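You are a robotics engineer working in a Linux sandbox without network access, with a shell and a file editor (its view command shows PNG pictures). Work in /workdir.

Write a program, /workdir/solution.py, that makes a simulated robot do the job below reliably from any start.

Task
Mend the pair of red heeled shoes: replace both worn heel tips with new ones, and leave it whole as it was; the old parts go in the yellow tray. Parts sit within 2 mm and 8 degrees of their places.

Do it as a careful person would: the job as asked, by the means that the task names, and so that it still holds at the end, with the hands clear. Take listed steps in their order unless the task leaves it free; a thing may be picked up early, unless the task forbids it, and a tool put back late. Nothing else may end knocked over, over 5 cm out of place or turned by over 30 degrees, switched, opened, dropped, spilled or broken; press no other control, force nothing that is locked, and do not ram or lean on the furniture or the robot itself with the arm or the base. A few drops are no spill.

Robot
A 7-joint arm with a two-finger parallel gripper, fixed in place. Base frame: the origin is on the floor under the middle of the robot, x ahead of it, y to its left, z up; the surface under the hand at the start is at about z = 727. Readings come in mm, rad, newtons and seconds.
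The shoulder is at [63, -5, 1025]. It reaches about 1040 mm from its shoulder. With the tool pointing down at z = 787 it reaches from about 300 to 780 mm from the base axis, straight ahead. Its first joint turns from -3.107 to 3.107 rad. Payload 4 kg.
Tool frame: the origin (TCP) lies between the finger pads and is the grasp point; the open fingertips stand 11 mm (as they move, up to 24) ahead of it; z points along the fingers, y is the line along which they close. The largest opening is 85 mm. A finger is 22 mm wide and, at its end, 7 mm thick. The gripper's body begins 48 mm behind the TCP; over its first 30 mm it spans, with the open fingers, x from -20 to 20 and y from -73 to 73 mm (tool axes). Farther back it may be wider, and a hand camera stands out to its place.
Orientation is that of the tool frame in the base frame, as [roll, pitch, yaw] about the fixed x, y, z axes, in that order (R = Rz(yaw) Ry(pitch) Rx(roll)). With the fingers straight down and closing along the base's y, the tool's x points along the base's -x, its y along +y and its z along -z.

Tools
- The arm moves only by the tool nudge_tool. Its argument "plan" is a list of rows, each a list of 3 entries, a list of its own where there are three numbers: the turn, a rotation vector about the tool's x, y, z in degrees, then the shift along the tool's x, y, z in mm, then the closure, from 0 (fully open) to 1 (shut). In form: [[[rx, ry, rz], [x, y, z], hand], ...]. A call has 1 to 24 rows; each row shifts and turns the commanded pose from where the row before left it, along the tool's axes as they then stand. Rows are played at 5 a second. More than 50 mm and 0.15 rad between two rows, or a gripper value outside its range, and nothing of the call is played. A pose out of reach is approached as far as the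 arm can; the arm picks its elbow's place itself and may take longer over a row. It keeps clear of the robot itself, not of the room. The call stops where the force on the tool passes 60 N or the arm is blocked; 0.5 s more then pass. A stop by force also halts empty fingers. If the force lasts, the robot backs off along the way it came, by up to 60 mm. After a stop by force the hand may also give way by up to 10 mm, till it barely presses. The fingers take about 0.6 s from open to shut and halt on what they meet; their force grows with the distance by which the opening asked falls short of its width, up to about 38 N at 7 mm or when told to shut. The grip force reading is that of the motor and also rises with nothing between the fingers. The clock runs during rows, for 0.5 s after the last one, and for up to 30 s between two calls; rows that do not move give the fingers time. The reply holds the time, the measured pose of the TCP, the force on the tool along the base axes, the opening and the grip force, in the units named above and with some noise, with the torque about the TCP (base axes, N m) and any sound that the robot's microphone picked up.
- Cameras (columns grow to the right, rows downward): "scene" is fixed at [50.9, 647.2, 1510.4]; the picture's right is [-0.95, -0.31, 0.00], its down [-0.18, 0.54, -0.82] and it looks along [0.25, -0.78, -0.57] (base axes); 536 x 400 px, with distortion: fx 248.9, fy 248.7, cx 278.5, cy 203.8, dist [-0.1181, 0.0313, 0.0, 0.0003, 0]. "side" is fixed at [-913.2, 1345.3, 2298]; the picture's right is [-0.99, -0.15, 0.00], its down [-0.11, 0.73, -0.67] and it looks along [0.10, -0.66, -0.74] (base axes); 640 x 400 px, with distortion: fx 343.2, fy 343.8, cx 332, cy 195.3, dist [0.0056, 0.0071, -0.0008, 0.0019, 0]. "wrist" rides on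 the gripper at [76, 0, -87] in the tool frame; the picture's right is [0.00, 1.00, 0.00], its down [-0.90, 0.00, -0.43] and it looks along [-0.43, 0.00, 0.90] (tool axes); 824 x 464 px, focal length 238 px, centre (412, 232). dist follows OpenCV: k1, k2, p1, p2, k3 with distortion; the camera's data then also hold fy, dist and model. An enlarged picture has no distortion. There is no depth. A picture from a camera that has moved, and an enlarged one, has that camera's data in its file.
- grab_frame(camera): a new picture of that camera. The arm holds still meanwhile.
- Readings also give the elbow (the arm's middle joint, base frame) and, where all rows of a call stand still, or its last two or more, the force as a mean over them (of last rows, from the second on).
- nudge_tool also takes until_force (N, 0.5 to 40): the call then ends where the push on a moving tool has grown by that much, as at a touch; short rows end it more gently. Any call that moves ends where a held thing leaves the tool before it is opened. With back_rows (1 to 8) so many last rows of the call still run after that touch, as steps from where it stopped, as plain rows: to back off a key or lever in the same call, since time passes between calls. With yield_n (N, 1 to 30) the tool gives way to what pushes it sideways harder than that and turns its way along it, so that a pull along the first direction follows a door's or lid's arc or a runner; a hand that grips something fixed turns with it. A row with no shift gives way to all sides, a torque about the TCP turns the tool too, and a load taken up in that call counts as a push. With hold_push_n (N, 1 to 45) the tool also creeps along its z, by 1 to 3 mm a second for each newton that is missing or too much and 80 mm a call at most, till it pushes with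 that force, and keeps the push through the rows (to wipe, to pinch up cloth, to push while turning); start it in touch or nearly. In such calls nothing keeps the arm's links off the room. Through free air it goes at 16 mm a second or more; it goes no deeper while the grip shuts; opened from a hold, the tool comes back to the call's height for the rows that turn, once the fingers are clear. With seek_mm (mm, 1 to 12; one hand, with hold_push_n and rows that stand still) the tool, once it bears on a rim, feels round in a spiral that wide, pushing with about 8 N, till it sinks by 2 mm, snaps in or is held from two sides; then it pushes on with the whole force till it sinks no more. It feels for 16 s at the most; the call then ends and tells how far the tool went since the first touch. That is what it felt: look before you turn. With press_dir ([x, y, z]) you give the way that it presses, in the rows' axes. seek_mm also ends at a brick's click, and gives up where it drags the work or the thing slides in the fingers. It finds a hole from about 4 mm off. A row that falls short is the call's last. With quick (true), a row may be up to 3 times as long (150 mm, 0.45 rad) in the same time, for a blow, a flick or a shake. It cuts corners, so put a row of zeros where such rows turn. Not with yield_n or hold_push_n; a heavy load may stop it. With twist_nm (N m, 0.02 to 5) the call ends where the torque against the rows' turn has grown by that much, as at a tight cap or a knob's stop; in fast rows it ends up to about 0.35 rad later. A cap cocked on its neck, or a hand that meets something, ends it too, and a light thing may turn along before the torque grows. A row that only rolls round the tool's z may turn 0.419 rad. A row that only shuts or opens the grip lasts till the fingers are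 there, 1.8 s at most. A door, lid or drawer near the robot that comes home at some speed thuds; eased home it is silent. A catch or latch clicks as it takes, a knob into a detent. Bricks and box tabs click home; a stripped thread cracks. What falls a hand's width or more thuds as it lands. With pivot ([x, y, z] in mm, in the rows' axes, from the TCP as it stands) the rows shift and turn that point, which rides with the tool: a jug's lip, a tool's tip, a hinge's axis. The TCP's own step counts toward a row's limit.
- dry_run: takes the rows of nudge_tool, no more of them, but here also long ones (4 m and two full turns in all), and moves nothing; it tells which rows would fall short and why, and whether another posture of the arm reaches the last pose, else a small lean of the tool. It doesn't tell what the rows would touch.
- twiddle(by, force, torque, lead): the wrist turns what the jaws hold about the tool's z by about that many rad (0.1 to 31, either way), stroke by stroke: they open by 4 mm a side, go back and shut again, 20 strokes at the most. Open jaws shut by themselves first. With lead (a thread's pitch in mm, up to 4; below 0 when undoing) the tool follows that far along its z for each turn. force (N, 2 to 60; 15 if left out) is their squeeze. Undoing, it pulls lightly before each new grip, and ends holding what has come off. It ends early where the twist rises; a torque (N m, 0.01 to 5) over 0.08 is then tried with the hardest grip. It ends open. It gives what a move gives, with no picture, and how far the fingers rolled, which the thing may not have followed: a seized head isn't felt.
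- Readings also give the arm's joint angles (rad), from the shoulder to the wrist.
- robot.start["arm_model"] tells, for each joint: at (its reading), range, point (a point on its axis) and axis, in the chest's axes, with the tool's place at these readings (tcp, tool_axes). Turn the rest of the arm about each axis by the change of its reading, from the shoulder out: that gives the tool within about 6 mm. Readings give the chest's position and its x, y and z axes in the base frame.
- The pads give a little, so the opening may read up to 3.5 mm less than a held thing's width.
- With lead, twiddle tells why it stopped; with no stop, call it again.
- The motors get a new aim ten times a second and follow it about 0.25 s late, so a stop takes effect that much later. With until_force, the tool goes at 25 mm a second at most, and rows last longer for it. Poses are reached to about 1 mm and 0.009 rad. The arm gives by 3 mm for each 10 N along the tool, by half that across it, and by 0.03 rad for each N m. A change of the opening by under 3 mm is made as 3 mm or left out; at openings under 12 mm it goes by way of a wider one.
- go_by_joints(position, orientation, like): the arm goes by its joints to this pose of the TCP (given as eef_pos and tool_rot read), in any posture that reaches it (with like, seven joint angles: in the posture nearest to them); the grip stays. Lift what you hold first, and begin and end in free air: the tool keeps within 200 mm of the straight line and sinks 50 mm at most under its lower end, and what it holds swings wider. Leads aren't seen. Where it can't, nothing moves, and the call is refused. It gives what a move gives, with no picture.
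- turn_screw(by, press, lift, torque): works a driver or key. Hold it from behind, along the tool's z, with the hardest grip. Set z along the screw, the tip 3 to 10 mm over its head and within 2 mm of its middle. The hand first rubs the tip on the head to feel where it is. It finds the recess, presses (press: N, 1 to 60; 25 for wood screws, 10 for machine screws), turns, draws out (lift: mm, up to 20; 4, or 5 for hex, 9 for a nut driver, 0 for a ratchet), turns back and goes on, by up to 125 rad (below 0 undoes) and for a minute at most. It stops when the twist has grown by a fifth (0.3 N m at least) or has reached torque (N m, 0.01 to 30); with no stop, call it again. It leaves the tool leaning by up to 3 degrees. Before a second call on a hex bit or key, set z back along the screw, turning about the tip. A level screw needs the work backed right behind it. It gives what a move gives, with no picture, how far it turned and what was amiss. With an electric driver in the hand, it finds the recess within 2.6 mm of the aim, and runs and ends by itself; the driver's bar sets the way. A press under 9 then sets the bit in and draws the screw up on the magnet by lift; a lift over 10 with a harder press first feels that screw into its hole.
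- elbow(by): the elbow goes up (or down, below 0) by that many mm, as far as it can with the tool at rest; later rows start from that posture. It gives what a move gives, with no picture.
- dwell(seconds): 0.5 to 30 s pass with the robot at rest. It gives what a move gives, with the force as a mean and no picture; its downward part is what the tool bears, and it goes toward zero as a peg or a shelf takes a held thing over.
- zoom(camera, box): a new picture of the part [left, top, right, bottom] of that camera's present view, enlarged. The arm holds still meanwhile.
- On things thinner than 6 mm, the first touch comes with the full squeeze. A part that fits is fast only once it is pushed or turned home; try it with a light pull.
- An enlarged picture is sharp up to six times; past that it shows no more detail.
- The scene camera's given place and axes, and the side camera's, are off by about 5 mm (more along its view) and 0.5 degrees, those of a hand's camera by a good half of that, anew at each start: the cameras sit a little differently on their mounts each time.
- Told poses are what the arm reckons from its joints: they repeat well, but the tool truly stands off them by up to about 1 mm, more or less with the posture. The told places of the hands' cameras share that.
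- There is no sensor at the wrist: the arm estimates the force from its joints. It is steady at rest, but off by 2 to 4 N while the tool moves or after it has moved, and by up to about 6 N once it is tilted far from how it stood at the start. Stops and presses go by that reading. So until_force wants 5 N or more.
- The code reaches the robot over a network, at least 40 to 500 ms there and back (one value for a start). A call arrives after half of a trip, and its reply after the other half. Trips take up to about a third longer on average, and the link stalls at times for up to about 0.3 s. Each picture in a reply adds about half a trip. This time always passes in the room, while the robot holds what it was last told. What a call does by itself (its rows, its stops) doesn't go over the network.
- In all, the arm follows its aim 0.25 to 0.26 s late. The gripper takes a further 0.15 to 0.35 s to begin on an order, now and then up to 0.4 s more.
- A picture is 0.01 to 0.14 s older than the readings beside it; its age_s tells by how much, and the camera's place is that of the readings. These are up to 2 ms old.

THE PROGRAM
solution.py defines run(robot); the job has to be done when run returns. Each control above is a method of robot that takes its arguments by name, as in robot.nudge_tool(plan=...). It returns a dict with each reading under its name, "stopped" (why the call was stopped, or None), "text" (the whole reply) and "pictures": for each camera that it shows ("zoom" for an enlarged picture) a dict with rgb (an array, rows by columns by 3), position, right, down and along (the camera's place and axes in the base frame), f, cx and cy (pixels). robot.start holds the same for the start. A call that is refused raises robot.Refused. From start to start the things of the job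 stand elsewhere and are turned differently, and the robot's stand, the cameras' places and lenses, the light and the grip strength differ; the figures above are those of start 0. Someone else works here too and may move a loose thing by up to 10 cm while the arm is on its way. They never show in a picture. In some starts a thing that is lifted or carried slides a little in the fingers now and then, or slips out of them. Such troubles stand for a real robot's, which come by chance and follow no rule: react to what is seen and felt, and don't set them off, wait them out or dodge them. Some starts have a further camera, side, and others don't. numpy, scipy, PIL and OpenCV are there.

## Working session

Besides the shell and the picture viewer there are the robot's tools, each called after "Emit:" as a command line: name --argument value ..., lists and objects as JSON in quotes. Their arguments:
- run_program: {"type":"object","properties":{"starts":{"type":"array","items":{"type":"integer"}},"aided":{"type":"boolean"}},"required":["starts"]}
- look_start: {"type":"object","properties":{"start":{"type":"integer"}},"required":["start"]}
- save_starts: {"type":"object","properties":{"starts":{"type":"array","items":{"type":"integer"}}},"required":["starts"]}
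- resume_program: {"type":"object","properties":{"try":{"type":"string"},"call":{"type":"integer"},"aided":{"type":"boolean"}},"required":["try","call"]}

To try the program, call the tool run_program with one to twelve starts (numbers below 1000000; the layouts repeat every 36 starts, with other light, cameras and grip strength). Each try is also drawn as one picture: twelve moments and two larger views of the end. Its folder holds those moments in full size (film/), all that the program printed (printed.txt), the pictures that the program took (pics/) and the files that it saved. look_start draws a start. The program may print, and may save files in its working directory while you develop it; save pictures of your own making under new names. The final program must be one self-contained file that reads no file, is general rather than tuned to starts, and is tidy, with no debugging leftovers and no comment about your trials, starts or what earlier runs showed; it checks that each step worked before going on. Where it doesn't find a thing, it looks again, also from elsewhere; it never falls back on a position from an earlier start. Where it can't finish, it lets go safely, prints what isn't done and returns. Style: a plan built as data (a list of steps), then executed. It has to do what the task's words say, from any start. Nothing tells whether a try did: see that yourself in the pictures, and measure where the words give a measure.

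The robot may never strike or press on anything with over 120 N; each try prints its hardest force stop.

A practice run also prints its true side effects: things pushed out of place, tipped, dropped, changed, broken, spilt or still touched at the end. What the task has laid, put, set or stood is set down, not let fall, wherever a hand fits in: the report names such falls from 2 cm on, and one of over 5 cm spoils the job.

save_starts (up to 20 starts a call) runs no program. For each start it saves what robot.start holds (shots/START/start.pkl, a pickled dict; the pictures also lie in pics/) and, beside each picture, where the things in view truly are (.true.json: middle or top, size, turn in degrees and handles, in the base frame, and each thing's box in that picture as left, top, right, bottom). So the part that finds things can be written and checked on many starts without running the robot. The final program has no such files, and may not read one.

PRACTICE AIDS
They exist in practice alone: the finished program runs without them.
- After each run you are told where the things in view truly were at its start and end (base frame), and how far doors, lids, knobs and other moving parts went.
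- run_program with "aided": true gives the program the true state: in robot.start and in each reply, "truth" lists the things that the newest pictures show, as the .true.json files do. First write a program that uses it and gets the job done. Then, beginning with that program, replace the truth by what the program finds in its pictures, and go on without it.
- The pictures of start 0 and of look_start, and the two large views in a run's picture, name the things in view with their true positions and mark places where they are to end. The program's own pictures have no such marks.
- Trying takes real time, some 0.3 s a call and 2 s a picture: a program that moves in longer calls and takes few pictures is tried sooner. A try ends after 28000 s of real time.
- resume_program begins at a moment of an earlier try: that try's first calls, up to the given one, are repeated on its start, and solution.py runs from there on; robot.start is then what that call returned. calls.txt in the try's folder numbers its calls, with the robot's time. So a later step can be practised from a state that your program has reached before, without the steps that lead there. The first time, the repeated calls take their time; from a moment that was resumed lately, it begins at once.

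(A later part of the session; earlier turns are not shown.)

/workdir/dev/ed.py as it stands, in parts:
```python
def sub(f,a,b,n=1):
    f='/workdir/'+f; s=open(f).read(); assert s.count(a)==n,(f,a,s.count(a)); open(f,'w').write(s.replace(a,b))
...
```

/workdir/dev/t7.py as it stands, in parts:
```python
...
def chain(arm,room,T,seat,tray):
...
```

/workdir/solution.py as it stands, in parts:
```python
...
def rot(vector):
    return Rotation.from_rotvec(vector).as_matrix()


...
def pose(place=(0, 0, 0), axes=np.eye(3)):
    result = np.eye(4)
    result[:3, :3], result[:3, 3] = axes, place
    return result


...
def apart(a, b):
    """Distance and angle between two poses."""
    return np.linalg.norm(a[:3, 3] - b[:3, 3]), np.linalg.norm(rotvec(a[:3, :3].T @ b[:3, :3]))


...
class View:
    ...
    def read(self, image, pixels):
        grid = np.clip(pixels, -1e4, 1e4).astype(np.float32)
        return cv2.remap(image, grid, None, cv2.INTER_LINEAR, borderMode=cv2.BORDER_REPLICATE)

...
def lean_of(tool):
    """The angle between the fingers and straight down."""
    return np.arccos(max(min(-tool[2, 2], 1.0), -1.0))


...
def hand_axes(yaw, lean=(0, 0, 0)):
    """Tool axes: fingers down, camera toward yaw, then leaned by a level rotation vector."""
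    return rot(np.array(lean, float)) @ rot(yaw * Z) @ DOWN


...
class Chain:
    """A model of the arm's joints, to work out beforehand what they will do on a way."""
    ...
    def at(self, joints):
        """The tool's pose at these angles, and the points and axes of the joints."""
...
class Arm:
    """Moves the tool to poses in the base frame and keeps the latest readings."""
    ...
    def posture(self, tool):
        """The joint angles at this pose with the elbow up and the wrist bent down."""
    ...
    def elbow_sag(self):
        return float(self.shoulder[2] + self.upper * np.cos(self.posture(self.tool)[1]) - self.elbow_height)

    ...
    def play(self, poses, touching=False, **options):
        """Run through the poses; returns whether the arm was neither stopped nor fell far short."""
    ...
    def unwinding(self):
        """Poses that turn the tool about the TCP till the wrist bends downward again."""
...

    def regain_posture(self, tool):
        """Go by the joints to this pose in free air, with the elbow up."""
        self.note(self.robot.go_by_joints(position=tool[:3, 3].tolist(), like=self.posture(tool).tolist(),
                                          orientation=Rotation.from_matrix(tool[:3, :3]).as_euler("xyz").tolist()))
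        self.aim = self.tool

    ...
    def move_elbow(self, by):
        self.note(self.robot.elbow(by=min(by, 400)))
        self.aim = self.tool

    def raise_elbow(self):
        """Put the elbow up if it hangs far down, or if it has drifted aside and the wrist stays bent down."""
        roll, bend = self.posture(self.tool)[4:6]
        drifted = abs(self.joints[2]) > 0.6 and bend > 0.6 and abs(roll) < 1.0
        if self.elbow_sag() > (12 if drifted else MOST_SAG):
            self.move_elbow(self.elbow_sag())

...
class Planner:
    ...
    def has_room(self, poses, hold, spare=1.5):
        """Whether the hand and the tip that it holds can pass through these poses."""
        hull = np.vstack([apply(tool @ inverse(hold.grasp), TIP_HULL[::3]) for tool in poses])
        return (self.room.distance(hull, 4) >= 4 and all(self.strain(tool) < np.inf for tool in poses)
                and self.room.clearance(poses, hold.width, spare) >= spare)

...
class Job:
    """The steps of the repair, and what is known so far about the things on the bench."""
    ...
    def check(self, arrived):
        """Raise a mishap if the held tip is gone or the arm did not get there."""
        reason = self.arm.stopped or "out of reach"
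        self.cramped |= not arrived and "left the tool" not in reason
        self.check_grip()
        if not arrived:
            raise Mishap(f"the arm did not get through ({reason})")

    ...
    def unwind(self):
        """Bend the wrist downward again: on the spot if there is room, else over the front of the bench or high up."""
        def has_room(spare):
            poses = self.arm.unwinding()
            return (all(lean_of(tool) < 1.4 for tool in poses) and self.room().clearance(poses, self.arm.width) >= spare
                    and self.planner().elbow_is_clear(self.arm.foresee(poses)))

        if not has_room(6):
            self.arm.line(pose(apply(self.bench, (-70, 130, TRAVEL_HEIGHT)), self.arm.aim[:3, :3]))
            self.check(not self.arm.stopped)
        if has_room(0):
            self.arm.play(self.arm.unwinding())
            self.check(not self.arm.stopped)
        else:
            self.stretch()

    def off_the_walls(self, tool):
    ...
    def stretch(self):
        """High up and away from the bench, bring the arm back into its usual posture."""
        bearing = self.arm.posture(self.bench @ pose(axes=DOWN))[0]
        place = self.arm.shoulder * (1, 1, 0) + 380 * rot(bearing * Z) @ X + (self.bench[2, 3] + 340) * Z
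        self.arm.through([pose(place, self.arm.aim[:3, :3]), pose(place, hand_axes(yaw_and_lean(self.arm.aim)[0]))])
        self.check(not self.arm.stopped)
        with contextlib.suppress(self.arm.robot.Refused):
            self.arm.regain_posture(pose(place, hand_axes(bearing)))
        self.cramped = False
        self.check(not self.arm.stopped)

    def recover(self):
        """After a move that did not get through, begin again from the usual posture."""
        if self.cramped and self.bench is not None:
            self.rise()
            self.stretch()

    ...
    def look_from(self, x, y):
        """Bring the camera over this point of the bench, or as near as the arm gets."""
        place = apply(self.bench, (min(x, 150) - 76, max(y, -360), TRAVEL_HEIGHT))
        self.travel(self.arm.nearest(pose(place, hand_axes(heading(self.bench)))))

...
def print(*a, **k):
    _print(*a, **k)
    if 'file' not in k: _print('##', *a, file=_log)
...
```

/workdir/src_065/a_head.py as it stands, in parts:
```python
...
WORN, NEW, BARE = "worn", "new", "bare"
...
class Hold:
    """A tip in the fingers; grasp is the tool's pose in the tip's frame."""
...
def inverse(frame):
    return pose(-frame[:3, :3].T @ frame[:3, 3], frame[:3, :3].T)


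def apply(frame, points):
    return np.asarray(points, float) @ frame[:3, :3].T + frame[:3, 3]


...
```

```bash
cd /workdir && cat src/a_head.py src/f_plan.py
```

```text
"""Replace the worn heel tips of a pair of shoes.

Lengths are in mm, angles in rad. A pose is a 4 x 4 matrix. The tip's own frame
lies in the middle of its tread, x toward the straight edge, z away from the pins.
The bench frame lies on the bench top midway between the heels, x toward the toes.
"""
import contextlib
import functools
import itertools
from dataclasses import dataclass

import cv2
import numpy as np
from scipy import ndimage, sparse
from scipy.spatial.transform import Rotation

X, Y, Z = np.eye(3)

# Heel tip: a D-shaped plate with two pins below it and five ribs on its tread.
RADIUS = 17.0
THICK = 9.0
BEVEL = 0.7
PIN_X, PIN_RADIUS, PIN_END = (-7.0, 8.0), 2.05, 20.3
RIB_X, RIB_WIDTH, RIB_HALF = (-7.25, -2.25, 2.75, 7.75, 12.75), 1.95, 12.1
HOLE_RADIUS = 2.75
SQUASH = 0.045  # share by which the rubber gives in a full grip

# Shoe stand.
BENCH_HEIGHT = 730.0  # rough; the true height is measured
HEEL_GAP = 104.0
TREAD_HEIGHT = 149.8

LEFT, RIGHT = 1, -1
WORN, NEW, BARE = "worn", "new", "bare"


class Mishap(Exception):
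    """Something went amiss that another attempt may put right."""


class Trouble(Exception):
    """A step cannot be done."""


@dataclass(eq=False)
class Tip:
    """A tip that lies about, and how well the picture bore it out."""
    kind: str
    frame: np.ndarray
    quality: float = 0.0


@dataclass
class Tray:
    """The tray as seen: the share of its outline that showed, and a yellowness that parts it from the bench."""
    frame: np.ndarray
    share: float
    level: float


@dataclass
class Hold:
    """A tip in the fingers; grasp is the tool's pose in the tip's frame."""
    kind: str
    grasp: np.ndarray
    width: float


# ---------------------------------------------------------------- geometry

def unit(v):
    return v / np.maximum(np.linalg.norm(v, axis=-1, keepdims=True), 1e-9)


def wrap(angle):
    return (angle + np.pi) % (2 * np.pi) - np.pi


def rot(vector):
    return Rotation.from_rotvec(vector).as_matrix()


def rotvec(matrix):
    return Rotation.from_matrix(matrix).as_rotvec()


def pose(place=(0, 0, 0), axes=np.eye(3)):
    result = np.eye(4)
    result[:3, :3], result[:3, 3] = axes, place
    return result


def inverse(frame):
    return pose(-frame[:3, :3].T @ frame[:3, 3], frame[:3, :3].T)


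def apply(frame, points):
    return np.asarray(points, float) @ frame[:3, :3].T + frame[:3, 3]


def shifted(frame, by):
    return pose(frame[:3, 3] + by, frame[:3, :3])


def heading(frame):
    return np.arctan2(frame[1, 0], frame[0, 0])


def apart(a, b):
    """Distance and angle between two poses."""
    return np.linalg.norm(a[:3, 3] - b[:3, 3]), np.linalg.norm(rotvec(a[:3, :3].T @ b[:3, :3]))


def is_near(a, b, gap, turn):
    return bool(np.less(apart(a, b), (gap, turn)).all())


def finger_reach(width):
    """How far the fingertips stand ahead of the TCP at this opening."""
    return np.sqrt(57.5 ** 2 - (width / 2 - 5.7) ** 2) - 33.0


# ---------------------------------------------------------------- planning

@dataclass(eq=False)
class Choice:
    """A pose for the tool to grip or let go in, with the tip's width there and the opening of the fingers round it."""
    cost: float
    tool: np.ndarray = None
    width: float = None
    opening: float = None

    def __lt__(self, other):
        return self.cost < other.cost


NO_CHOICE = Choice(np.inf)


class Planner:
    """Chooses grasps and places that the arm reaches and the hand has room for."""

    def __init__(self, arm, room, failed=()):
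        self.arm, self.room, self.failed = arm, room, failed

    def overhead(self, tool, share=1.0):
        """The pose over this one at the travel height, or at a share of the way there."""
        climb = max(self.room.bench[2, 3] + TRAVEL_HEIGHT - tool[2, 3], 0)
        return self.arm.within_reach(shifted(tool, share * climb * Z))

    def way_up(self, tool):
        """Poses from this one up to the travel height, first sliding out along the pads."""
        out = unit(Z - tool[2, 1] * tool[:3, 1])
        poses = [shifted(tool, step * out) for step in (0, 12, 24, 36)]
        return poses + [self.overhead(poses[-1], share) for share in (0.25, 0.5, 0.75, 1)]

    def has_room(self, poses, hold, spare=1.5):
        """Whether the hand and the tip that it holds can pass through these poses."""
        hull = np.vstack([apply(tool @ inverse(hold.grasp), TIP_HULL[::3]) for tool in poses])
        return (self.room.distance(hull, 4) >= 4 and all(self.strain(tool) < np.inf for tool in poses)
                and self.room.clearance(poses, hold.width, spare) >= spare)

    def elbow_is_clear(self, course):
        return self.room.distance(course.elbows, ELBOW_ROOM) >= ELBOW_ROOM

    def can_follow(self, poses):
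        """Whether the joints and the elbow can follow these poses from where they are now."""
        course = self.arm.foresee(poses)
        return course.tangle < 0.15 and self.elbow_is_clear(course)

    def way_over(self, start, goal):
        """Poses from one low pose over everything to another."""
        return straight([start, self.overhead(start), self.overhead(goal), goal], 40)

    def low_way(self, goal, hold):
        """Stops by which the held tip gets to this pose close over the bench, or None if there is no room for that."""
        here = self.arm.tool
        corners = pose(goal[:3, 3], here[:3, :3]), pose(here[:3, 3], goal[:3, :3])
        for lift, corner in itertools.product((0, 25, 50), corners if apart(here, goal)[1] < 2.2 else ()):
            stops = [shifted(stop, lift * Z) for stop in (here, corner, goal)] + [goal]
            if self.has_room(straight([here] + stops, 12), hold) and self.can_follow(straight([here] + stops, 30)):
                return stops
        return None

    def way_inland(self, hold):
        """Stops by which the tip just gripped gets well away from the bench's edges, as low as there is room for."""
        bench, way = self.room.bench, self.way_up(self.arm.tool)
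        here = apply(inverse(bench), way[0][:3, 3])[:2]
        shifts = [spot - here for spot in INLAND if self.remoteness(apply(bench, (*spot, 0))) < 10]
        shifts.sort(key=lambda shift: abs(shift[1] - 100))  # the arm has more room on the left
        for level, (dx, dy), bend, lift in itertools.product(range(1, len(way)), shifts, (0, 0.6, 1), (0, 24)):
            corner = shifted(way[level], bend * dy * bench[:3, 1])
            goal = self.arm.within_reach(shifted(way[level], bench[:3, :3] @ (dx, dy, lift)))
            stops = way[:level + 1] + [corner, shifted(corner, lift * Z), goal]
            if self.has_room(straight(stops[level:], 12), hold) and self.can_follow(straight(stops, 30)):
                return stops[1:]
        return way[1:4]

    def low_turn(self, goal, hold):
        """Poses that roll the hand to the goal's heading on the spot, as low as there is room for, if there is any."""
        here = self.arm.tool
        for lift in np.arange(0, self.overhead(here)[2, 3] - here[2, 3], 20):
            end = self.arm.within_reach(pose(here[:3, 3] + lift * Z, hand_axes(yaw_and_lean(goal)[0])))
            for turn in turns_between(here, end):
                rolling = [end @ pose(axes=rot(angle * Z)) for angle in np.linspace(turn, 0, int(abs(turn) / 0.22) + 2)]
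                poses = straight([here, rolling[0]], 30) + rolling[1:]
                if self.can_follow(poses + self.way_over(end, goal)):
                    if self.has_room(rolling, hold, 6) and self.has_room(poses, hold):
                        return poses
                    break
        return []

    def strain(self, tool):
        """How awkward a pose is for the arm; infinite where it is out of reach."""
        tool = shifted(tool, 30 * Z)
        spare = self.arm.spare_reach(tool)
        elbow, roll, bend, twist = self.arm.posture(tool)[3:]
        if spare < 0 or elbow > 2.4 or bend > MOST_BEND or np.linalg.norm(self.arm.to_wrist(tool)[:2]) < 230:
            return np.inf
        straightness = np.clip(1 - np.sin(bend) * np.cos(roll) / 0.3, 0, 1)
        return (lean_of(tool) / 0.7) ** 2 + 3 * max(abs(twist) - 2.3, 0) + max(30 - spare, 0) / 30 + 4 * straightness

    def remoteness(self, point):
        """A cost for a point of the bench that is so far off that the hand cannot lean every way there."""
        return max(70 - self.arm.spare_reach(pose(point, DOWN)), 0) / 12

    def lookout(self, tip):
        """The point of the bench from above which the camera sees this tip best."""
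        bench, outline = self.room.bench, apply(tip, TIP_PLATE[::5])
        x, y, _ = apply(inverse(bench), tip[:3, 3])

        def cost(spot):
            hidden = 1 - in_sight(apply(bench, (*spot, TRAVEL_HEIGHT + 87)), outline, bench, TALL).mean()
            return 400 * hidden + np.hypot(spot[0] - x - 20, spot[1] - y)

        return min(((min(x + dx, 150), max(y + dy, -360))
                    for dx in range(-70, 81, 30) for dy in range(-120, 121, 30)), key=cost)

    def best_opening(self, tool, width, cost, most):
        """The choice of this pose with the opening that suits the room round it, if it costs less than most."""
        choice = NO_CHOICE
        for play, extra in ((12, 0.0), (7, 0.8), (4, 3.0)):
            if cost + extra < min(choice.cost, most) and self.room.clearance([tool], width + play, 0) >= 0:
                spare = self.room.clearance([shifted(tool, 4 * Z)] + self.way_up(tool)[1:], width + play)
                if spare >= 0:
                    choice = min(choice, Choice(cost + extra + 3 * (1 - spare / 6) ** 2, tool, width, width + play))
        return choice

    def best(self, options, *slow_costs):
        """Of the options (cost, tool, width, note), the cheapest with room for the hand.

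        Slow costs are functions of the tool and the note; they are worked out only for options that may still win.
        """
        choice = NO_CHOICE
        for cost, tool, width, note in sorted(options, key=lambda option: option[0] + (lean_of(option[1]) / 0.7) ** 2):
            if cost + (lean_of(tool) / 0.7) ** 2 >= choice.cost:
                break
            cost += self.strain(tool) + 4 * sum(is_near(tool, other, 25, 0.35) for other in self.failed)
            if cost < choice.cost and self.room.clearance([tool], width, 0) >= -0.7:
                rival = self.best_opening(tool, width, cost, choice.cost)
                for slow_cost in slow_costs:
                    if rival < choice:
                        rival.cost += slow_cost(tool, note)
                choice = min(choice, rival)
        return choice

    def can_seat(self, seat, grasp, width):
        tool = seat @ grasp
        return (np.abs(grasp[:2, 1]).max() > 0.98 and overhang(grasp, width) < 4 and lean_of(grasp) < 0.72
                and self.strain(tool) < np.inf and self.room.clearance([shifted(tool, 6 * Z)], width + 12) >= 0)

    def grasp_to_pull(self, seat):
        """A grasp on the tip on a heel; far off, the hand leans so that the shoulder has less of the arm to bear."""
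        def burden(tool):
            span = np.linalg.norm(self.arm.to_wrist(tool)[:2]) + np.linalg.norm((tool[:3, 3] - self.arm.shoulder)[:2])
            return max(span - 1050, 0) / 15

        return self.best([(cost + burden(seat @ grasp), seat @ grasp, width, None)
                          for grasp, width, cost in square_grasps()])

    def pose_to_press(self, seat):
        """A pose in which the shut fingers stand on the tread."""
        place = seat[:3, 3] + finger_reach(0) * Z
        return self.best([(0.0, pose(place, hand_axes(heading(seat) + quarter * np.pi / 2)), 0, None)
                          for quarter in range(4)])

    def grasp_to_seat(self, tip, seat):
        """A grasp with which the tip can go straight onto the heel."""
        return self.best([(cost + self.strain(seat @ grasp), tip @ grasp, width, (grasp, width))
                          for grasp, width, cost in square_grasps()
                          if lean_of(tip @ grasp) < MOST_LEAN and abs((tip @ grasp)[2, 1]) < 0.3],
                         lambda tool, hold: 0.0 if self.can_seat(seat, *hold) else np.inf)

    def grasp_to_move(self, tip, righting, step):
        """Any grasp that lifts the tip; with righting, one that gets it nearer to lying tread up."""
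        return self.best([(cost + righting * (8 + laying), tip @ grasp, width, None)
                          for grasp, width, cost, laying in all_grasps(tuple(np.round(tip[2, :3] * 20)), step)
                          if lean_of(tip @ grasp) < MOST_LEAN])

    def grasp_for(self, tip, seat, thorough=True):
        """The next grasp for a tip that is bound for this seat, or for the tray if there is none."""
        choice = NO_CHOICE if seat is None else self.grasp_to_seat(tip, seat)
        if choice.cost > 10:
            choice = min(choice, self.grasp_to_move(tip, seat is not None, 15))
        if thorough and choice.cost > (6 if seat is None else 14):
            choice = min(choice, self.grasp_to_move(tip, seat is not None, 7.5))
        return choice

    def open_spots(self, near, tray):
        """The roomiest points of the bench, each with a cost."""
        spots = []
        for x, y in itertools.product(range(-60, 151, 30), range(-360, 301, 30)):
            spot = apply(self.room.bench, (x, y, 0))
            ring = circle(spot + 7 * Z, 42, 24, 0)[:, :3]
            if self.room.distance(np.vstack([ring, (ring + spot + 7 * Z) / 2]), 3) >= 3 and not is_over(tray, spot):
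                headroom = self.room.distance((spot + 110 * Z)[None], 100)
                exposure = max(150 - (x - BENCH_TOP[0]), 0) / 40
                cost = (100 - headroom) / 15 + exposure + self.remoteness(spot)
                spots.append((cost + np.linalg.norm((spot - near)[:2]) / 150, spot))
        return sorted(spots, key=lambda entry: entry[0])[:25]

    def place_on_bench(self, hold, tray, seat):
        """Where to lay the held tip so that it can be taken up well again, as the tool's pose there."""
        postures = list(ways_to_lay(hold.grasp, hold.width)) + [(DOWN @ hold.grasp[:3, :3].T, 40.0)]
        options = []
        for (spot_cost, spot), (axes, cost) in itertools.product(self.open_spots(self.arm.tool[:3, 3], tray), postures):
            place = spot + drop_height(axes, hold.grasp, hold.width) * Z
            for yaw in np.arange(12) * np.pi / 6:
                tool = stood_on(place, rot(yaw * Z) @ axes) @ hold.grasp
                options.append((spot_cost + cost + 0.2 * apart(tool, self.arm.tool)[1], tool, hold.width, cost))

        def retaking(tool, expected):
            return np.clip(self.grasp_for(tool @ inverse(hold.grasp), seat, False).cost - expected - 2, 0, 7)

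        def carrying(tool, _):
            return 0 if self.low_way(self.way_up(tool)[3], hold) else 1.5

        return self.best(options, retaking, carrying)

    def place_in_tray(self, tray, hold, taken):
        """A spot on the tray's floor, apart from the tips already there, as the tool's pose."""
        grasp, width, options = hold.grasp, hold.width, []
        for x, y, quarter, lean in itertools.product((-30, 0, 30), (-14, 0, 14), range(4), (0, 0.15, 0.3, 0.45, 0.6)):
            spot = apply(tray, (x, y, TRAY_FLOOR + 1))
            crowding = sum(max(55 - np.linalg.norm((spot - other[:3, 3])[:2]), 0) for other in taken) / 10
            axes = hand_axes(heading(tray) + quarter * np.pi / 2, lean * unit(np.cross(spot - self.arm.shoulder, Z)))
            tip = stood_on(spot, axes @ grasp[:3, :3].T)
            tool = tip @ grasp
            tool = shifted(tool, max(spot[2] + 3 - apply(tool, hand_skin(round(width) + 12)[0][0])[:, 2].min(), 0) * Z)
            cost = crowding + abs(y) / 20 + (x == 0) + 0.7 * apart(tool, self.arm.tool)[1] + 4 * (1 - abs(tip[2, 2]))
            options.append((cost, tool, width, None))
        return self.best(options)
```

```bash
cd /workdir && grep -n -i "go_by\|refus" runs/066_start156/calls.txt | cut -c1-400; sed -n 120,135p runs/066_start156/calls.txt | cut -c1-300; grep -l -i "go_by" runs/0[56]*/calls.txt | head -50
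```

```text
120 174.5 s nudge_tool
121 174.6 s zoom
122 182.1 s nudge_tool
123 183.4 s nudge_tool
124 184.4 s nudge_tool
125 189.8 s nudge_tool
126 190.6 s nudge_tool
127 190.8 s zoom
128 192.9 s nudge_tool
129 194.9 s nudge_tool
130 196.1 s elbow
131 197.1 s nudge_tool
132 202.6 s nudge_tool
133 207.7 s nudge_tool
134 208.7 s nudge_tool
135 216.2 s nudge_tool
runs/054_start119/calls.txt
runs/056_start138/calls.txt
runs/060_start138/calls.txt
runs/065_start153/calls.txt
runs/066_start155/calls.txt
```

```bash
cd /workdir && cat src/[a-z]_*.py > solution.py && cat >> solution.py <<'EOF'


def run(robot):
    arm = Arm(robot)
    print(arm.joints, arm.width)
    arm.closure = 1.0
    place = arm.tool[:3, 3].copy()
    bearing = arm.posture(arm.tool)[0]
    def tryit(tag):
        try:
            arm.regain_posture(pose(place, hand_axes(bearing)))
            print(tag, "ok", arm.joints, arm.width)
            return True
        except robot.Refused as e:
            print(tag, "refused", e)
    if tryit("direct"): return
    turn = arm.joints[6]
    arm.play([arm.aim @ pose(axes=rot(a * Z)) for a in np.linspace(0, turn, 15)[1:]])
    print(arm.joints, arm.elbow_sag())
    if tryit("rolled"): return
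    arm.move_elbow(arm.elbow_sag())
    print(arm.joints, arm.elbow_sag())
    if tryit("elbow"): return
EOF
```

```text
(no output)
```

Emit:
resume_program --try "066_start156" --call 126

```text
start 156: the program ran to its end; ended at 196 s after 5 calls; force stops 0; side effects: ht tip0 is still touched; picture: runs/067_start156/film.png
truly, at the start (base frame, mm): black heel tip middle [549.0, 24.0, 748.0], turned -140.0 degrees; black heel tip middle [531.0, 111.0, 749.0], turned 100.0 degrees; worn heel tip middle [609.0, -19.0, 879.0], turned 0.0 degrees; worn heel tip middle [609.0, 85.0, 879.0], turned 0.0 degrees; scrap top [633.0, -167.0, 743.0], turned -90.0 degrees
truly, at the end (base frame, mm): black heel tip middle [437.0, 24.0, 1053.0], turned -146.0 degrees; black heel tip middle [609.0, 85.0, 879.0], turned 0.0 degrees; worn heel tip middle [659.0, -167.0, 753.0], turned 1.0 degrees; worn heel tip middle [602.0, -167.0, 753.0], turned 0.0 degrees; scrap top [633.0, -167.0, 743.0], turned -90.0 degrees; yellow tray middle [633.0, -167.0, 753.0], turned -90.0 degrees
[ 0.939  0.92   2.089  1.595  2.295 -1.957 -2.957] 32.5
direct refused it found no way there; nothing moved
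[ 1.04   0.33   1.349  1.595  2.819 -1.478 -0.651] 19.00260985041041
rolled refused it found no way there; nothing moved
[ 0.838  0.218  0.984  1.592  2.958 -1.431 -0.824] 6.095436798612127
elbow refused it found no way there; nothing moved
```

```bash
cd /workdir && cat dev/ed.py; sed -n 1,200p dev/kin.py
```

```text
def sub(f,a,b,n=1):
    f='/workdir/'+f; s=open(f).read(); assert s.count(a)==n,(f,a,s.count(a)); open(f,'w').write(s.replace(a,b))
def between(f,a,b,new):
    f='/workdir/'+f; s=open(f).read(); i=s.index(a); j=s.index(b,i) if b else len(s); open(f,'w').write(s[:i]+new+s[j:])
A,B,C,D,E,F,G=['src/'+n+'.py' for n in 'a_head b_vision c_find d_space e_robot f_plan g_job'.split()]
"""kinematics-only stress: python dev/kin.py SRC N"""
import sys,pickle,glob,os,time,json
os.environ['OMP_NUM_THREADS']=os.environ['OPENBLAS_NUM_THREADS']='1'
SRC=sys.argv[1]
exec(compile(''.join(open(f).read() for f in sorted(glob.glob(f'/workdir/{SRC}/[a-z]_*.py'))),'all','exec'))
np.set_printoptions(precision=2, suppress=True, linewidth=200)
class Kin:
    def __init__(s,start):
        s.tool=pose(start['eef_pos'],Rotation.from_euler('xyz',start['tool_rot']).as_matrix()); s.c=Chain(start,s.tool)
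        s.range=np.array(start['arm_model']['range']); s.range[0,1]=1.9
    def fk(s,q): return s.c.at(q)
    def jac(s,q):
        T,P,A=s.fk(q); return T,np.hstack([np.cross(A,T[:3,3]-P)/1000,A]).T
    def step(s,q,goal,W=np.ones(7),it=4):
        for _ in range(it):
            T,J=s.jac(q); e=np.append((goal[:3,3]-T[:3,3])/1000,rotvec(goal[:3,:3]@T[:3,:3].T))
            q=q+W*(J.T@np.linalg.solve((J*W)@J.T+1e-4*np.eye(6),e))
        return q
class Fake:
    class Refused(Exception): pass
    def __init__(s,start):
        s.start=dict(start); s.K=Kin(start); s.q=np.array(start['joint angles']); s.aim=s.K.tool; s.w=85; s.thing=0; s.t=0; s.track=[]; s.hold=0
    def reply(s):
        T,P,A=s.K.fk(s.q); s.t+=.8; s.hold+=.8*(s.thing>0 and s.w==s.thing)
        return {'eef_pos':T[:3,3],'tool_rot':Rotation.from_matrix(T[:3,:3]).as_euler('xyz'),'contact_force':[0,0,0],'grip_width':s.w,'joint angles':s.q.tolist(),'elbow':P[3],'stopped':None,'text':'','time':s.t}
    def go(s,goal):
        lo,hi=s.K.range.T; q0=s.q
        for _ in range(3):
            W=np.ones(7)
            for _ in range(3):
                q=s.K.step(s.q,goal,W,it=1); bad=((q<lo-1e-6)|(q>hi+1e-6))
                if not bad.any(): break
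                W[bad]*=np.clip((np.clip(q,lo,hi)-s.q)[bad]/((q-s.q)[bad]+1e-12),0,1)*.3
            d=np.clip(q,lo,hi)-s.q; s.q=s.q+d*min(1,.5/(np.abs(d).max()+1e-9))
        T,P,A=s.K.fk(s.q); s.track.append((s.q,P[3],T,s.w)); return np.abs(s.q-q0).max()
    def nudge_tool(s,plan,**k):
        assert 1<=len(plan)<=24
        for r,t,c in plan:
            r=np.radians(r)
            if np.linalg.norm(t)>50 or np.linalg.norm(r)>(.419 if np.linalg.norm(t)<.01 and np.linalg.norm(r[:2])<1e-3 else .15): raise s.Refused('row too far')
        for r,t,c in plan:
            s.aim=s.aim@pose(t,rot(np.radians(r))); dt=max(.2,s.go(s.aim)); s.w=max(85.3*(1-c),s.thing); s.t+=dt; s.hold+=dt*(s.thing>0 and s.w==s.thing)
        T=s.K.fk(s.q)[0]
        if np.greater(apart(T,s.aim),(2.5,.02)).any(): s.aim=T; s.short=getattr(s,'short',0)+1
        if VERB: s.say(len(plan))
        return s.reply()
    def say(s,n):
        T=inverse(s.B)@s.K.fk(s.q)[0]; import traceback
        print(n,T[:3,3].round(),'yaw',round(np.degrees(yaw_and_lean(T)[0])),'lean',round(np.degrees(lean_of(T))),s.q,apply(inverse(s.B),s.K.fk(s.q)[1][3]).round(),'w%.0f'%s.w,getattr(s,'short',0),'.'.join([f.name for f in traceback.extract_stack()][3:-3][:4]))
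    def elbow(s,by):
        if abs(by)>400: raise s.Refused('by')
        z0=s.K.fk(s.q)[1][3][2]; lo,hi=s.K.range.T
        for _ in range(100):
            T,J=s.K.jac(s.q); n=np.linalg.svd(J)[2][-1]*.05; z=s.K.fk(s.q)[1][3][2]
            q=max((s.K.step(s.q+k*n,s.aim,it=1) for k in(1,-1)),key=lambda q:np.sign(by)*s.K.fk(q)[1][3][2])
            if np.sign(by)*(s.K.fk(q)[1][3][2]-z)<.1 or abs(z-z0)>=abs(by) or (q<lo-.01).any() or (q>hi+.01).any(): break
            s.q=q
        s.t+=1; s.hold+=(s.thing>0 and s.w==s.thing); s.elbows=getattr(s,'elbows',0)+1
        if VERB: s.say('E')
        return s.reply()
    def go_by_joints(s,position,orientation,like):
        s.jumps=getattr(s,'jumps',0)+1
        if s.q[5]<0: raise s.Refused('no')
        s.aim=pose(position,Rotation.from_euler('xyz',orientation).as_matrix()); s.q=s.K.step(np.array(like),s.aim); return s.reply()
class KJob(Job):
    def __init__(s,robot):
        s.arm=Arm(robot); s.r=robot; s.hist=[]
        s.bench=s.tray=s.held=s.lost_at=s.pale=None; s.seats,s.heels,s.clicked={}, {}, set(); s.loose=[]; s.failed=[]; s.cramped=False
    def examine_again(s,tip,least): tip.quality=.9; return tip
    def measure_held(s): return True
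    def close_on(s,kind,frame,tool,width): s.r.thing=width-1.5; Job.close_on(s,kind,frame,tool,width)
    def find_new_tips(s):
        s.r.thing=0; t=s.loose[-1]; up=t.frame[2,:3]
        best=max(STABLE+[rot(.98*Y)],key=lambda a:a[2]@up)[2]; ax=np.cross(best,up); ang=np.arctan2(np.linalg.norm(ax),best@up)
        p=apply(t.frame,(0,0,-5)); p[2]=s.bench[2,3]; t.frame=stood_on(p,t.frame[:3,:3]@rot(unit(ax)*ang))
        s.hist.append(f"{up.round(2)}>{best.round(1)}@{apply(inverse(s.bench),p)[:2].round()}/{np.degrees(wrap(np.arctan2(*(t.frame[1::-1,2] if abs(best[2])<.9 else t.frame[1::-1,0]))-heading(s.bench))):.0f}".replace('  ',' '))
        if len(s.hist)>7: raise Trouble('FAIL')
        s.look_from(*s.planner().lookout(t.frame)); return [t]
STABLE=[np.eye(3),rot(.61*X),rot(-.61*X),rot(np.pi/2*X),rot(-np.pi/2*X),rot(np.pi/2*Y),rot(np.pi*Y)]
L={}
for r in sorted(glob.glob('/workdir/runs/0[345]*_start*/log.txt')):
    import re
    m=re.search(r'bench \[([^\]]*)\] ([-\d.]+)',open(r).read())
    if m: L[int(r.split('start')[-1].split('/')[0])]=pose(np.array(m[1].split(),float),rot(np.radians(float(m[2]))*Z))
VERB=False
L=[L[k] for k in sorted(L) if k<142 and heading(L[k])>float(os.environ.get('YAW',-9))]
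def trial(seed):
    g=np.random.default_rng(seed); n=seed%36; st=pickle.load(open(f'/workdir/shots/{n}/start.pkl','rb'))
    r=Fake(st); j=KJob(r); B=r.B=j.bench=L[seed%len(L)]; j.seats={k:seat_of(B,k) for k in(1,-1)}; j.heels={1:BARE,-1:BARE}; j.tray=Tray(B@pose((22,-200,0)),1,0)
    r.aim=j.arm.nearest(pose(apply(B,(-41,52,215)),hand_axes(heading(B)))); q=j.arm.posture(r.aim); q[2]+=g.uniform(-1.2,1.2); r.q=np.clip(r.K.step(q,r.aim,it=8),*r.K.range.T); j.arm.note(r.reply()); j.arm.aim=j.arm.tool
    while 1:
        p=(g.uniform(-100,190),g.uniform(-400,330),0) if g.random()<.6 else (g.uniform(-100,-55),g.uniform(-120,280),0)
        f=B@stood_on(np.array(p),rot(g.uniform(0,7)*Z)@STABLE[g.choice(7,p=[.1,.35,.35,.05,.05,.05,.05])])
        if Room(B,[(j.tray.frame,TRAY)]).distance(apply(f,TIP_HULL)+4*Z,3)>=3: break
    j.loose=[Tip(NEW,f,.9)]; side=g.choice([1,-1]); ev=[]; t0=time.process_time()
    for _ in range(4):
        try:
            if hasattr(j,'recover'): j.recover()
            if j.heels[side]==BARE:
                j.take_new_tip(j.seats[side]); j.clicked={side}; j.insert(side); r.thing=0
            j.look_from(35,side*52); j.look_from(70,200); break
        except (Mishap,r.Refused) as e: ev.append(str(e)[-22:])
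        except Trouble as e: ev.append('T:'+str(e)[:22]); break
    else: ev.append('FAIL')
    Q=np.array([t[0] for t in r.track]); E=apply(inverse(B),np.array([t[1] for t in r.track]))
    if VERB: print([(apply(inverse(B),t[2][:3,3]).round(),round(t[3])) for t in r.track if Room(B).clearance([t[2]],t[3],0)<-.75])
    room=Room(B); clear=min(room.clearance([t[2]],t[3],0) for t in r.track[::2])
    return dict(seed=seed,hist=j.hist[:5] if ev else len(j.hist),ev=ev,ey=E[:,1].min().round(),ez=E[:,2].min().round(),lean=round(np.degrees(max(lean_of(t[2]) for t in r.track))),bend=Q[:,5].min().round(2),end=r.q[5].round(2),lim=int((np.abs(Q[:,[4,6]]).max(1)>3.04).sum()),short=getattr(r,'short',0),elbows=getattr(r,'elbows',0),jumps=getattr(r,'jumps',0),clear=round(clear,1),t=round(r.t),hold=round(r.hold),cpu=round(time.process_time()-t0))
if __name__=='__main__':
    if sys.argv[2][0]=='v': VERB=True; print(trial(int(sys.argv[2][1:]))); sys.exit()
    import multiprocessing as mp
    R=mp.Pool().map(trial,range(*map(int,sys.argv[2].split(':'))) if ':' in sys.argv[2] else eval(sys.argv[2]+','),1)
    for x in R:
        if x['ev'] or x['ey']<-370 or x['end']<0 or x['ez']<250 or x['short'] or x['lean']>80 or x['clear']<-.75: print(*[f'{k} {v}' for k,v in x.items()])
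    print('n',len(R),'fail',sum('FAIL' in str(x['ev']) for x in R),'wall',sum(x['ey']<-390 for x in R),'mirrored',sum(x['bend']<0 for x in R),sum(x['end']<0 for x in R),'lim',sum(x['lim']>0 for x in R),*[f'{k} {np.mean([x[k] for x in R]):.2f}' for k in('jumps','elbows','t','hold','cpu')])
```

```bash
cd /workdir && cat src/d_space.py
```

```text
# ---------------------------------------------------------------- room to move
# Boxes are (x0, x1, y0, y1, z0, z1); drums are (radius, z0, z1). The fixtures are given
# in the bench frame, the hand in the tool's frame, and the tray and the tip in their own.

BENCH_TOP = (-118, 210, -450, 1200, -40, 0)
SHOE = [(-31, 45, -33, 33, 0, 100), (-24, 22, -25, 25, 0, 114), (-17, 17, -17, 17, 0, TREAD_HEIGHT - THICK),
        (45, 70, -35, 35, 0, 126), (70, 100, -40, 40, 0, 148), (100, 205, -45, 45, 0, 154)]
FIXTURES = {
    "bench": [BENCH_TOP],
    "walls": [(241, 600, -900, 1200, -40, 900), (-900, 600, -900, -450, -40, 900)],
    "window frame": [(212, 241, 280, 1200, -40, 900), (212, 241, -900, -280, -40, 900)],
    "stand": [(-43, 196, -106, 106, 0, 8), (130, 147, -103, 103, 0, 156)],
    "shoes": [np.add(box, np.array([0, 0, 1, 1, 0, 0]) * side * HEEL_GAP / 2) for box in SHOE for side in (1, -1)],
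    "block": [(-43, 87, 147, 194, 0, 14.5)],
    "stud rack": [(-73, -39, 295, 622, 0, 14.5), (-66, -46, 305, 612, 0, 30)],
    "boot": [(46, 155, 321, 592, 0, 8), (62, 136, 322, 590, 0, 145), (44, 150, 345, 565, 0, 145)],
    "poster": [(10, 212, 620, 1200, 0, 420)],
}
TALL = [box for boxes in FIXTURES.values() for box in boxes if box[5] > 50]  # these can hide a tip
DARK = FIXTURES["stand"] + FIXTURES["boot"] + FIXTURES["stud rack"]  # a black tip does not stand out against these
TRAY_HALF, TRAY_RIM, TRAY_FLOOR = (65, 55), 28.0, 4.0
TRAY = [(-65, 65, -55, 55, 0, TRAY_FLOOR), (-65, -60, -55, 55, 0, TRAY_RIM), (60, 65, -55, 55, 0, TRAY_RIM),
        (-65, 65, -55, -50, 0, TRAY_RIM), (-65, 65, 50, 55, 0, TRAY_RIM)]
TIP = [(-RADIUS, RADIUS, -RADIUS, RADIUS, -THICK, 0), (-10, 10, -2, 2, -PIN_END, 0)]
HAND_BOXES = [(-28, 28, -38, 38, -85, -62), (30, 100, -22, 22, -125, -80), (40, 85, -48, 48, -175, -130),
              (-66, -30, -20, 20, -128, -82)]
HAND_DRUMS = [(39, -150, -85), (47, -360, -150)]
TRAVEL_HEIGHT = 215.0
ELBOW_ROOM = 110.0
INLAND = np.array([(60, 215), (60, -320)])  # open points of the bench, well away from its edges

TIP_PLATE = np.vstack([d_outline(RADIUS)[0] + h * Z for h in np.linspace(-THICK, 0, 7)]
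                      + [[(RADIUS, y, h)] for y in (-RADIUS, RADIUS) for h in np.linspace(-THICK, 0, 7)])
TIP_HULL = np.vstack([TIP_PLATE] + [circle((x, 0, -PIN_END + 0.3), 1.5, 6, 0)[:, :3] for x in PIN_X])


def box_skin(box, spacing):
    ticks = [np.linspace(a, b, int(np.ceil((b - a) / spacing)) + 1) for a, b in np.reshape(box, (3, 2))]
    points = np.stack(np.meshgrid(*ticks), -1).reshape(-1, 3)
    return points[(np.isclose(points, box[0::2]) | np.isclose(points, box[1::2])).any(1)]


@functools.cache
def hand_skin(width):
    """Groups of points on the hand, in the tool's frame, each with the margin that it must keep."""
    face, end = width / 2, finger_reach(width)
    knuckle = min(68, 54 + 0.5 * width)
    pad = box_skin((-11, 11, face, face + 7, end - 24, end), 4)
    links = np.vstack([box_skin(box, 10) for box in (
        (-8, 8, face + 7, face + 13, end - 40, end - 11), (-14, 14, face, face + 18, end - 48, end - 36),
        (-19.5, 19.5, face - 4, face + 32, end - 62, end - 44), (-19.5, 19.5, 20, knuckle, -88, -58),
        (-19.5, 19.5, face, (face + 32 + knuckle) / 2, -58, end - 62))])
    body = np.vstack([box_skin(box, 16) for box in HAND_BOXES]
                     + [circle(z * Z, radius, 16, 0)[:, :3] for radius, low, high in HAND_DRUMS
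                        for z in np.linspace(low, high, 8)])
    mirror = np.array([1, -1, 1])
    return [(np.vstack([pad, pad * mirror]), 0.8), (np.vstack([links, links * mirror]), 2.5), (body, 4.0)]


class Room:
    """What stands about, as groups of boxes that each have a frame."""

    def __init__(self, bench, others=()):
        self.bench = bench
        groups = [(bench, sum(FIXTURES.values(), []))] + list(others)
        self.groups = [(inverse(frame), np.array(boxes, float)[:, 0::2], np.array(boxes, float)[:, 1::2])
                       for frame, boxes in groups]

    def distance(self, points, most):
        """The least distance from these points to anything, up to most."""
        for into, low, high in self.groups:
            local = apply(into, points)
            near = ((local.max(0) > low - most) & (local.min(0) < high + most)).all(1)
            if near.any():
                gaps = np.maximum(np.maximum(low[near, None] - local, local - high[near, None]), 0)
                most = min(most, np.sqrt((gaps ** 2).sum(2).min()))
        return most

    def clearance(self, tools, width, enough=6.0):
        """The room that the hand has to spare at these poses, up to enough; below 0 it has too little."""
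        for points, margin in hand_skin(round(width)):
            for tool in tools:
                enough = min(enough, self.distance(apply(tool, points), enough + margin + 0.1) - margin)
                if enough < -0.7:
                    return enough
        return enough


def in_sight(eye, points, frame, boxes):
    """Which points none of these boxes hides from the eye."""
    start, ends = apply(inverse(frame), eye), apply(inverse(frame), points)
    clear = np.ones(ends.shape[:-1], bool)
    ray = np.where(np.abs(ends - start) < 1e-6, 1e-6, ends - start)
    for box in boxes:
        near, far = (box[0::2] - start) / ray, (box[1::2] - start) / ray
        clear &= np.maximum(np.minimum(near, far).max(-1), 0) > np.minimum(np.maximum(near, far).min(-1), 1)
    return clear


# ---------------------------------------------------------------- grasps
# A grasp is the tool's pose in the tip's frame, with the width between the pads and a cost.

MOST_LEAN = np.radians(58)

# Axes in which a tip may be let go, each with a cost: best are those that leave the tread up.
POSTURES = ([(rot(side * tilt * X), cost) for side in (-1, 1)
             for tilt, cost in ((0.61, 0.5), (1.05, 2.5), (1.3, 5.0), (1.53, 9.0), (1.68, 13.0))]
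            + [(rot(tilt * Y), cost)
               for tilt, cost in ((0, 0.0), (0.98, 4.0), (1.53, 10.0), (1.68, 14.0), (np.pi, 24.0))])


def lean_of(tool):
    """The angle between the fingers and straight down."""
    return np.arccos(max(min(-tool[2, 2], 1.0), -1.0))


def square_grasps():
    """Grasps flat on two opposite walls of the plate that leave its underside free."""
    for quarter, pitch in itertools.product(range(4), np.radians(np.arange(-35, 36, 5))):
        axes = hand_axes(quarter * np.pi / 2) @ rot(pitch * Y)
        depth = min(7.5, 10.5 - 11 * abs(np.sin(pitch)))
        pad_end = np.array([0 if quarter % 2 else 3, 0, -depth])
        yield pose(pad_end - finger_reach(2 * RADIUS) * axes[:, 2], axes), 2 * RADIUS, (pitch / 0.3) ** 2


def rough_grasps(up, step):
    """Grasps in any direction, step degrees apart, that hold the plate by friction, for a tip with this side up."""
    offsets = np.array(list(itertools.product(np.arange(-9, 10, 3), np.arange(-2, 18, 1.0))))
    lanes = [np.abs(offsets[:, 0] - x) < 4 for x in (-6, 0, 6)] if step < 15 else [True]
    for spin, roll, pitch in np.radians(list(itertools.product(np.arange(0, 360, step), np.arange(-30, 31, step),
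                                                               np.arange(-180, 180, step)))):
        axes = hand_axes(spin) @ rot(roll * X) @ rot(pitch * Y)
        down = -up @ axes
        if down[2] < np.cos(MOST_LEAN):
            continue
        local = (TIP_PLATE + THICK / 2 * Z) @ axes
        low, high = local[:, 1].min(), local[:, 1].max()
        touches = [local[np.abs(local[:, 1] - side) < 0.25][:, ::2] for side in (low, high)]
        skew = np.linalg.norm(touches[0][:, None] - touches[1], axis=2).min() / (high - low)
        if skew > 0.5:
            continue
        hold = np.min([np.minimum(11 - np.abs(t[:, 0] - offsets[:, :1]), offsets[:, 1:] - t[:, 1]).max(1)
                       for t in touches], 0)
        sink = offsets @ down[::2] + 11 * abs(down[0]) + (high - low + 22) / 2 * abs(down[1])
        slanted = 0.5 * (abs(np.sin(2 * spin)) + abs(roll) / 0.4)
        for least, lane in itertools.product((2.5, 3.5, 4.5, 6.0), lanes):
            firm = (hold >= least) & lane
            if firm.any():
                x, z = offsets[np.argmin(np.where(firm, sink + 0.05 * np.abs(offsets[:, 0]), np.inf))]
                place = axes @ (x, (low + high) / 2, z - finger_reach(high - low)) - THICK / 2 * Z
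                yield pose(place, axes), high - low, 6 * skew + 20 * max(skew - 0.3, 0) + slanted + 30 / least ** 2


def overhang(grasp, width):
    """How far the pads stand out below the plate."""
    corners = [(x, y * width / 2, finger_reach(width)) for x in (-11, 11) for y in (-1, 1)]
    return -THICK - apply(grasp, corners)[:, 2].min()


def stood_on(place, axes):
    """The pose in which a tip with these axes stands on this point."""
    hull = TIP_HULL @ axes.T
    return pose(place - np.append((hull.min(0) + hull.max(0))[:2] / 2, hull[:, 2].min()), axes)


def drop_height(axes, grasp, width):
    """How far above a flat top a tip with these axes has to be let go for the open fingers to stay clear of it."""
    corners = [(x, y * (width / 2 + 11), finger_reach(width)) for x in (-11, 11) for y in (-1, 1)]
    return max(2 - apply(stood_on(0 * Z, axes) @ grasp, corners)[:, 2].min(), 1.5)


def ways_to_lay(grasp, width):
    """The postures in which a tip can be laid down from this grasp, each with its cost."""
    for axes, cost in POSTURES:
        if lean_of(axes @ grasp[:3, :3]) < MOST_LEAN and drop_height(axes, grasp, width) < 7:
            yield axes, cost + 0.6 * (drop_height(axes, grasp, width) - 1.5)


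@functools.cache
def all_grasps(up, step):
    """Grasps for a tip with this side up, each with a further cost for the best way to lay it down."""
    return [(grasp, width, cost, min((extra + (lean_of(axes @ grasp[:3, :3]) / 0.8) ** 2
                                      for axes, extra in ways_to_lay(grasp, width)), default=25))
            for grasp, width, cost in itertools.chain(rough_grasps(unit(np.array(up)), step), square_grasps())]
```

```bash
cd /workdir/dev && python - <<'EOF'
from ed import *
sub(E,'''    def regain_posture(self, tool):''','''    def untwist(self):
        """Roll the hand till the last joint is about midway, which lets the elbow come up."""
        self.play([self.aim @ pose(axes=rot(angle * Z)) for angle in np.linspace(0, self.joints[6], 15)])
        self.raise_elbow()

    def regain_posture(self, tool):''')
sub(G,'''        if has_room(0):
            self.arm.play(self.arm.unwinding())
            self.check(not self.arm.stopped)
        else:
            self.stretch()
''','''        if not has_room(0):
            self.stretch()
        if has_room(0):
            self.arm.play(self.arm.unwinding())
            self.check(not self.arm.stopped)
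''')
sub(G,'''        with contextlib.suppress(self.arm.robot.Refused):
            self.arm.regain_posture(pose(place, hand_axes(bearing)))
''','''        try:
            self.arm.regain_posture(pose(place, hand_axes(bearing)))
        except self.arm.robot.Refused:
            self.arm.untwist()
''')
EOF
cd /workdir; grep -n contextlib src/*; sed -i '/^import contextlib$/d' src/a_head.py
(python dev/kin.py src 0:800 > dev/kin_067.txt 2>&1 &)
cat src/[a-z]_*.py > solution.py && cat >> solution.py <<'EOF'


def run(robot):
    class Eye2:
        def __init__(s, *a): pass
    global Eye
    Eye = Eye2
    job = Job(robot)
    job.arm.closure = 1.0
    job.bench = pose((609.7, 32.1, 740.1), rot(np.radians(0.6) * Z))
    job.held = Hold(NEW, np.eye(4), 32.5)
    note = job.arm.note
    def n2(r):
        note(r); print(round(r["time"], 1), np.round(apply(inverse(job.bench), job.arm.tool[:3, 3])), round(np.degrees(lean_of(job.arm.tool))), job.arm.joints.round(2), job.arm.width, job.arm.stopped)
    job.arm.note = n2
    job.cramped = True
    job.recover()
    job.look_from(35, -52)
EOF
```

```text
src/a_head.py:7:import contextlib
```

Emit:
resume_program --try "066_start156" --call 124

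```text
start 156: the program ran to its end; ended at 207 s after 8 calls; force stops 0; side effects: ht tip0 is still touched; picture: runs/068_start156/film.png
truly, at the start (base frame, mm): black heel tip middle [549.0, 24.0, 748.0], turned -140.0 degrees; black heel tip middle [531.0, 111.0, 749.0], turned 100.0 degrees; worn heel tip middle [609.0, -19.0, 879.0], turned 0.0 degrees; worn heel tip middle [609.0, 85.0, 879.0], turned 0.0 degrees; scrap top [633.0, -167.0, 743.0], turned -90.0 degrees
truly, at the end (base frame, mm): black heel tip middle [472.0, -16.0, 929.0], turned 90.0 degrees; black heel tip middle [609.0, 85.0, 879.0], turned 0.0 degrees; worn heel tip middle [659.0, -167.0, 753.0], turned 1.0 degrees; worn heel tip middle [602.0, -167.0, 753.0], turned 0.0 degrees; scrap top [633.0, -167.0, 743.0], turned -90.0 degrees; yellow tray middle [633.0, -167.0, 753.0], turned -90.0 degrees; blue centre cleat middle [551.0, 349.0, 758.0], turned -90.0 degrees
186.5 [  60. -318.  100.] 0 [-0.09  1.38  1.64  0.77  1.66 -1.75 -3.06] 32.5 None
191.9 [-171.   -8.  340.] 0 [ 0.94  0.92  2.09  1.59  2.29 -1.96 -2.95] 32.5 None
195.6 [-171.   -8.  340.] 0 [ 1.03  0.32  1.32  1.59  2.83 -1.47 -0.67] 32.5 None
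196.4 [-171.   -7.  340.] 6 [ 1.24  0.23  1.42  1.68  2.93 -1.33 -0.77] 32.5 None
200.2 [-221.  -15.  340.] 50 [ 1.71  0.73  2.79  2.45  2.02 -1.25  0.44] 32.5 None
204.9 [ 10. -55. 215.] 24 [ 0.79  1.01  1.69  1.76  1.79 -1.33 -2.08] 32.5 None
206.8 [-151.  -46.  215.] 24 [ 1.07  0.88  1.98  2.23  1.94 -1.29 -1.8 ] 32.5 None
```

```bash
cd /workdir && python - <<'EOF'
s=open('solution.py').read()
s=s.replace('''    job = Job(robot)
    job.arm.closure = 1.0
''','''    m = robot.start["arm_model"]
    print("model at", m["at"], m["tcp"], "now", robot.start["joint angles"])
    job = Job(robot)
    arm = job.arm
    chest = pose(robot.start["chest position"], np.transpose(robot.start["chest axes"]))
    tool0 = chest @ pose(m["tcp"], np.transpose(m["tool_axes"]))
    arm.chain = Chain(robot.start, tool0)
    arm.upper, arm.fore, arm.hand = np.linalg.norm(np.diff([*arm.chain.points[1::2], tool0[:3, 3]], axis=0), axis=1)
    print("model miss", apart(arm.chain.at(arm.joints)[0], arm.tool), arm.upper, arm.fore, arm.hand, arm.chain.ends)
    job.arm.closure = 1.0
''')
open('solution.py','w').write(s)
EOF
```

```text
(no output)
```

Emit:
resume_program --try "066_start156" --call 124

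```text
start 156: the program ran to its end; ended at 222 s after 13 calls; force stops 0; side effects: ht tip0 is still touched; picture: runs/069_start156/film.png
truly, at the start (base frame, mm): black heel tip middle [549.0, 24.0, 748.0], turned -140.0 degrees; black heel tip middle [531.0, 111.0, 749.0], turned 100.0 degrees; worn heel tip middle [609.0, -19.0, 879.0], turned 0.0 degrees; worn heel tip middle [609.0, 85.0, 879.0], turned 0.0 degrees; scrap top [633.0, -167.0, 743.0], turned -90.0 degrees
truly, at the end (base frame, mm): black heel tip middle [572.0, -21.0, 926.0], turned 91.0 degrees; black heel tip middle [609.0, 85.0, 879.0], turned 0.0 degrees; worn heel tip middle [659.0, -167.0, 753.0], turned 1.0 degrees; worn heel tip middle [602.0, -167.0, 753.0], turned 0.0 degrees; scrap top [633.0, -167.0, 743.0], turned -90.0 degrees; yellow tray middle [633.0, -167.0, 753.0], turned -90.0 degrees; blue centre cleat middle [551.0, 349.0, 758.0], turned -90.0 degrees
model at [-0.08814, 0.00593, 0.11222, 1.47184, 0.00087, 1.66295, -2.94105] [371.0, -61.9, 140.4] now [-0.082, 1.398, 1.634, 0.787, 1.648, -1.733, -3.06]
model miss (np.float64(0.8436569945961293), np.float64(0.0017812468651693671)) 420.7122769779841 314.48856894965195 309.5002100160838 [[-3.05433 -2.19911 -3.05433  0.03491 -3.05433 -2.04204 -3.05433]
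 [ 1.87     2.19911  3.05433  2.53073  3.05433  2.04204  3.05433]]
186.4 [  60. -318.  100.] 0 [-0.09  1.38  1.64  0.77  1.66 -1.75 -3.06] 32.5 None
191.8 [-171.   -8.  340.] 0 [ 0.94  0.92  2.09  1.59  2.29 -1.96 -2.95] 32.5 None
195.4 [-171.   -8.  340.] 0 [ 1.03  0.32  1.32  1.59  2.83 -1.48 -0.66] 32.5 None
197.1 [-171.   -8.  340.] 0 [ 0.82  0.22  0.96  1.59  2.96 -1.43 -0.83] 32.5 None
199.9 [-70. 130. 215.] 0 [ 0.78  0.62  0.78  1.45  2.7  -1.25 -0.94] 32.5 None
202.9 [-171.   -8.  340.] 0 [ 0.79  0.21  0.92  1.59  2.97 -1.43 -0.84] 32.5 None
206.6 [-171.   -8.  340.] 0 [ 0.68  0.19  0.77  1.59  3.01 -1.42 -0.04] 32.5 None
212.3 [-171.   -8.  340.] 60 [ 1.5   0.53  2.54  2.53  1.7  -1.3   1.63] 32.5 None
214.0 [-59. -53. 341.] 60 [ 1.04  0.3   1.74  2.29  1.47 -0.98  1.67] 32.5 None
219.4 [-45. -53. 246.] 15 [ 0.75  0.86  1.66  1.69  2.04 -1.47 -1.4 ] 32.5 None
221.6 [-41. -53. 215.] 0 [ 0.65  1.06  1.66  1.44  2.07 -1.71 -2.27] 32.5 None
```

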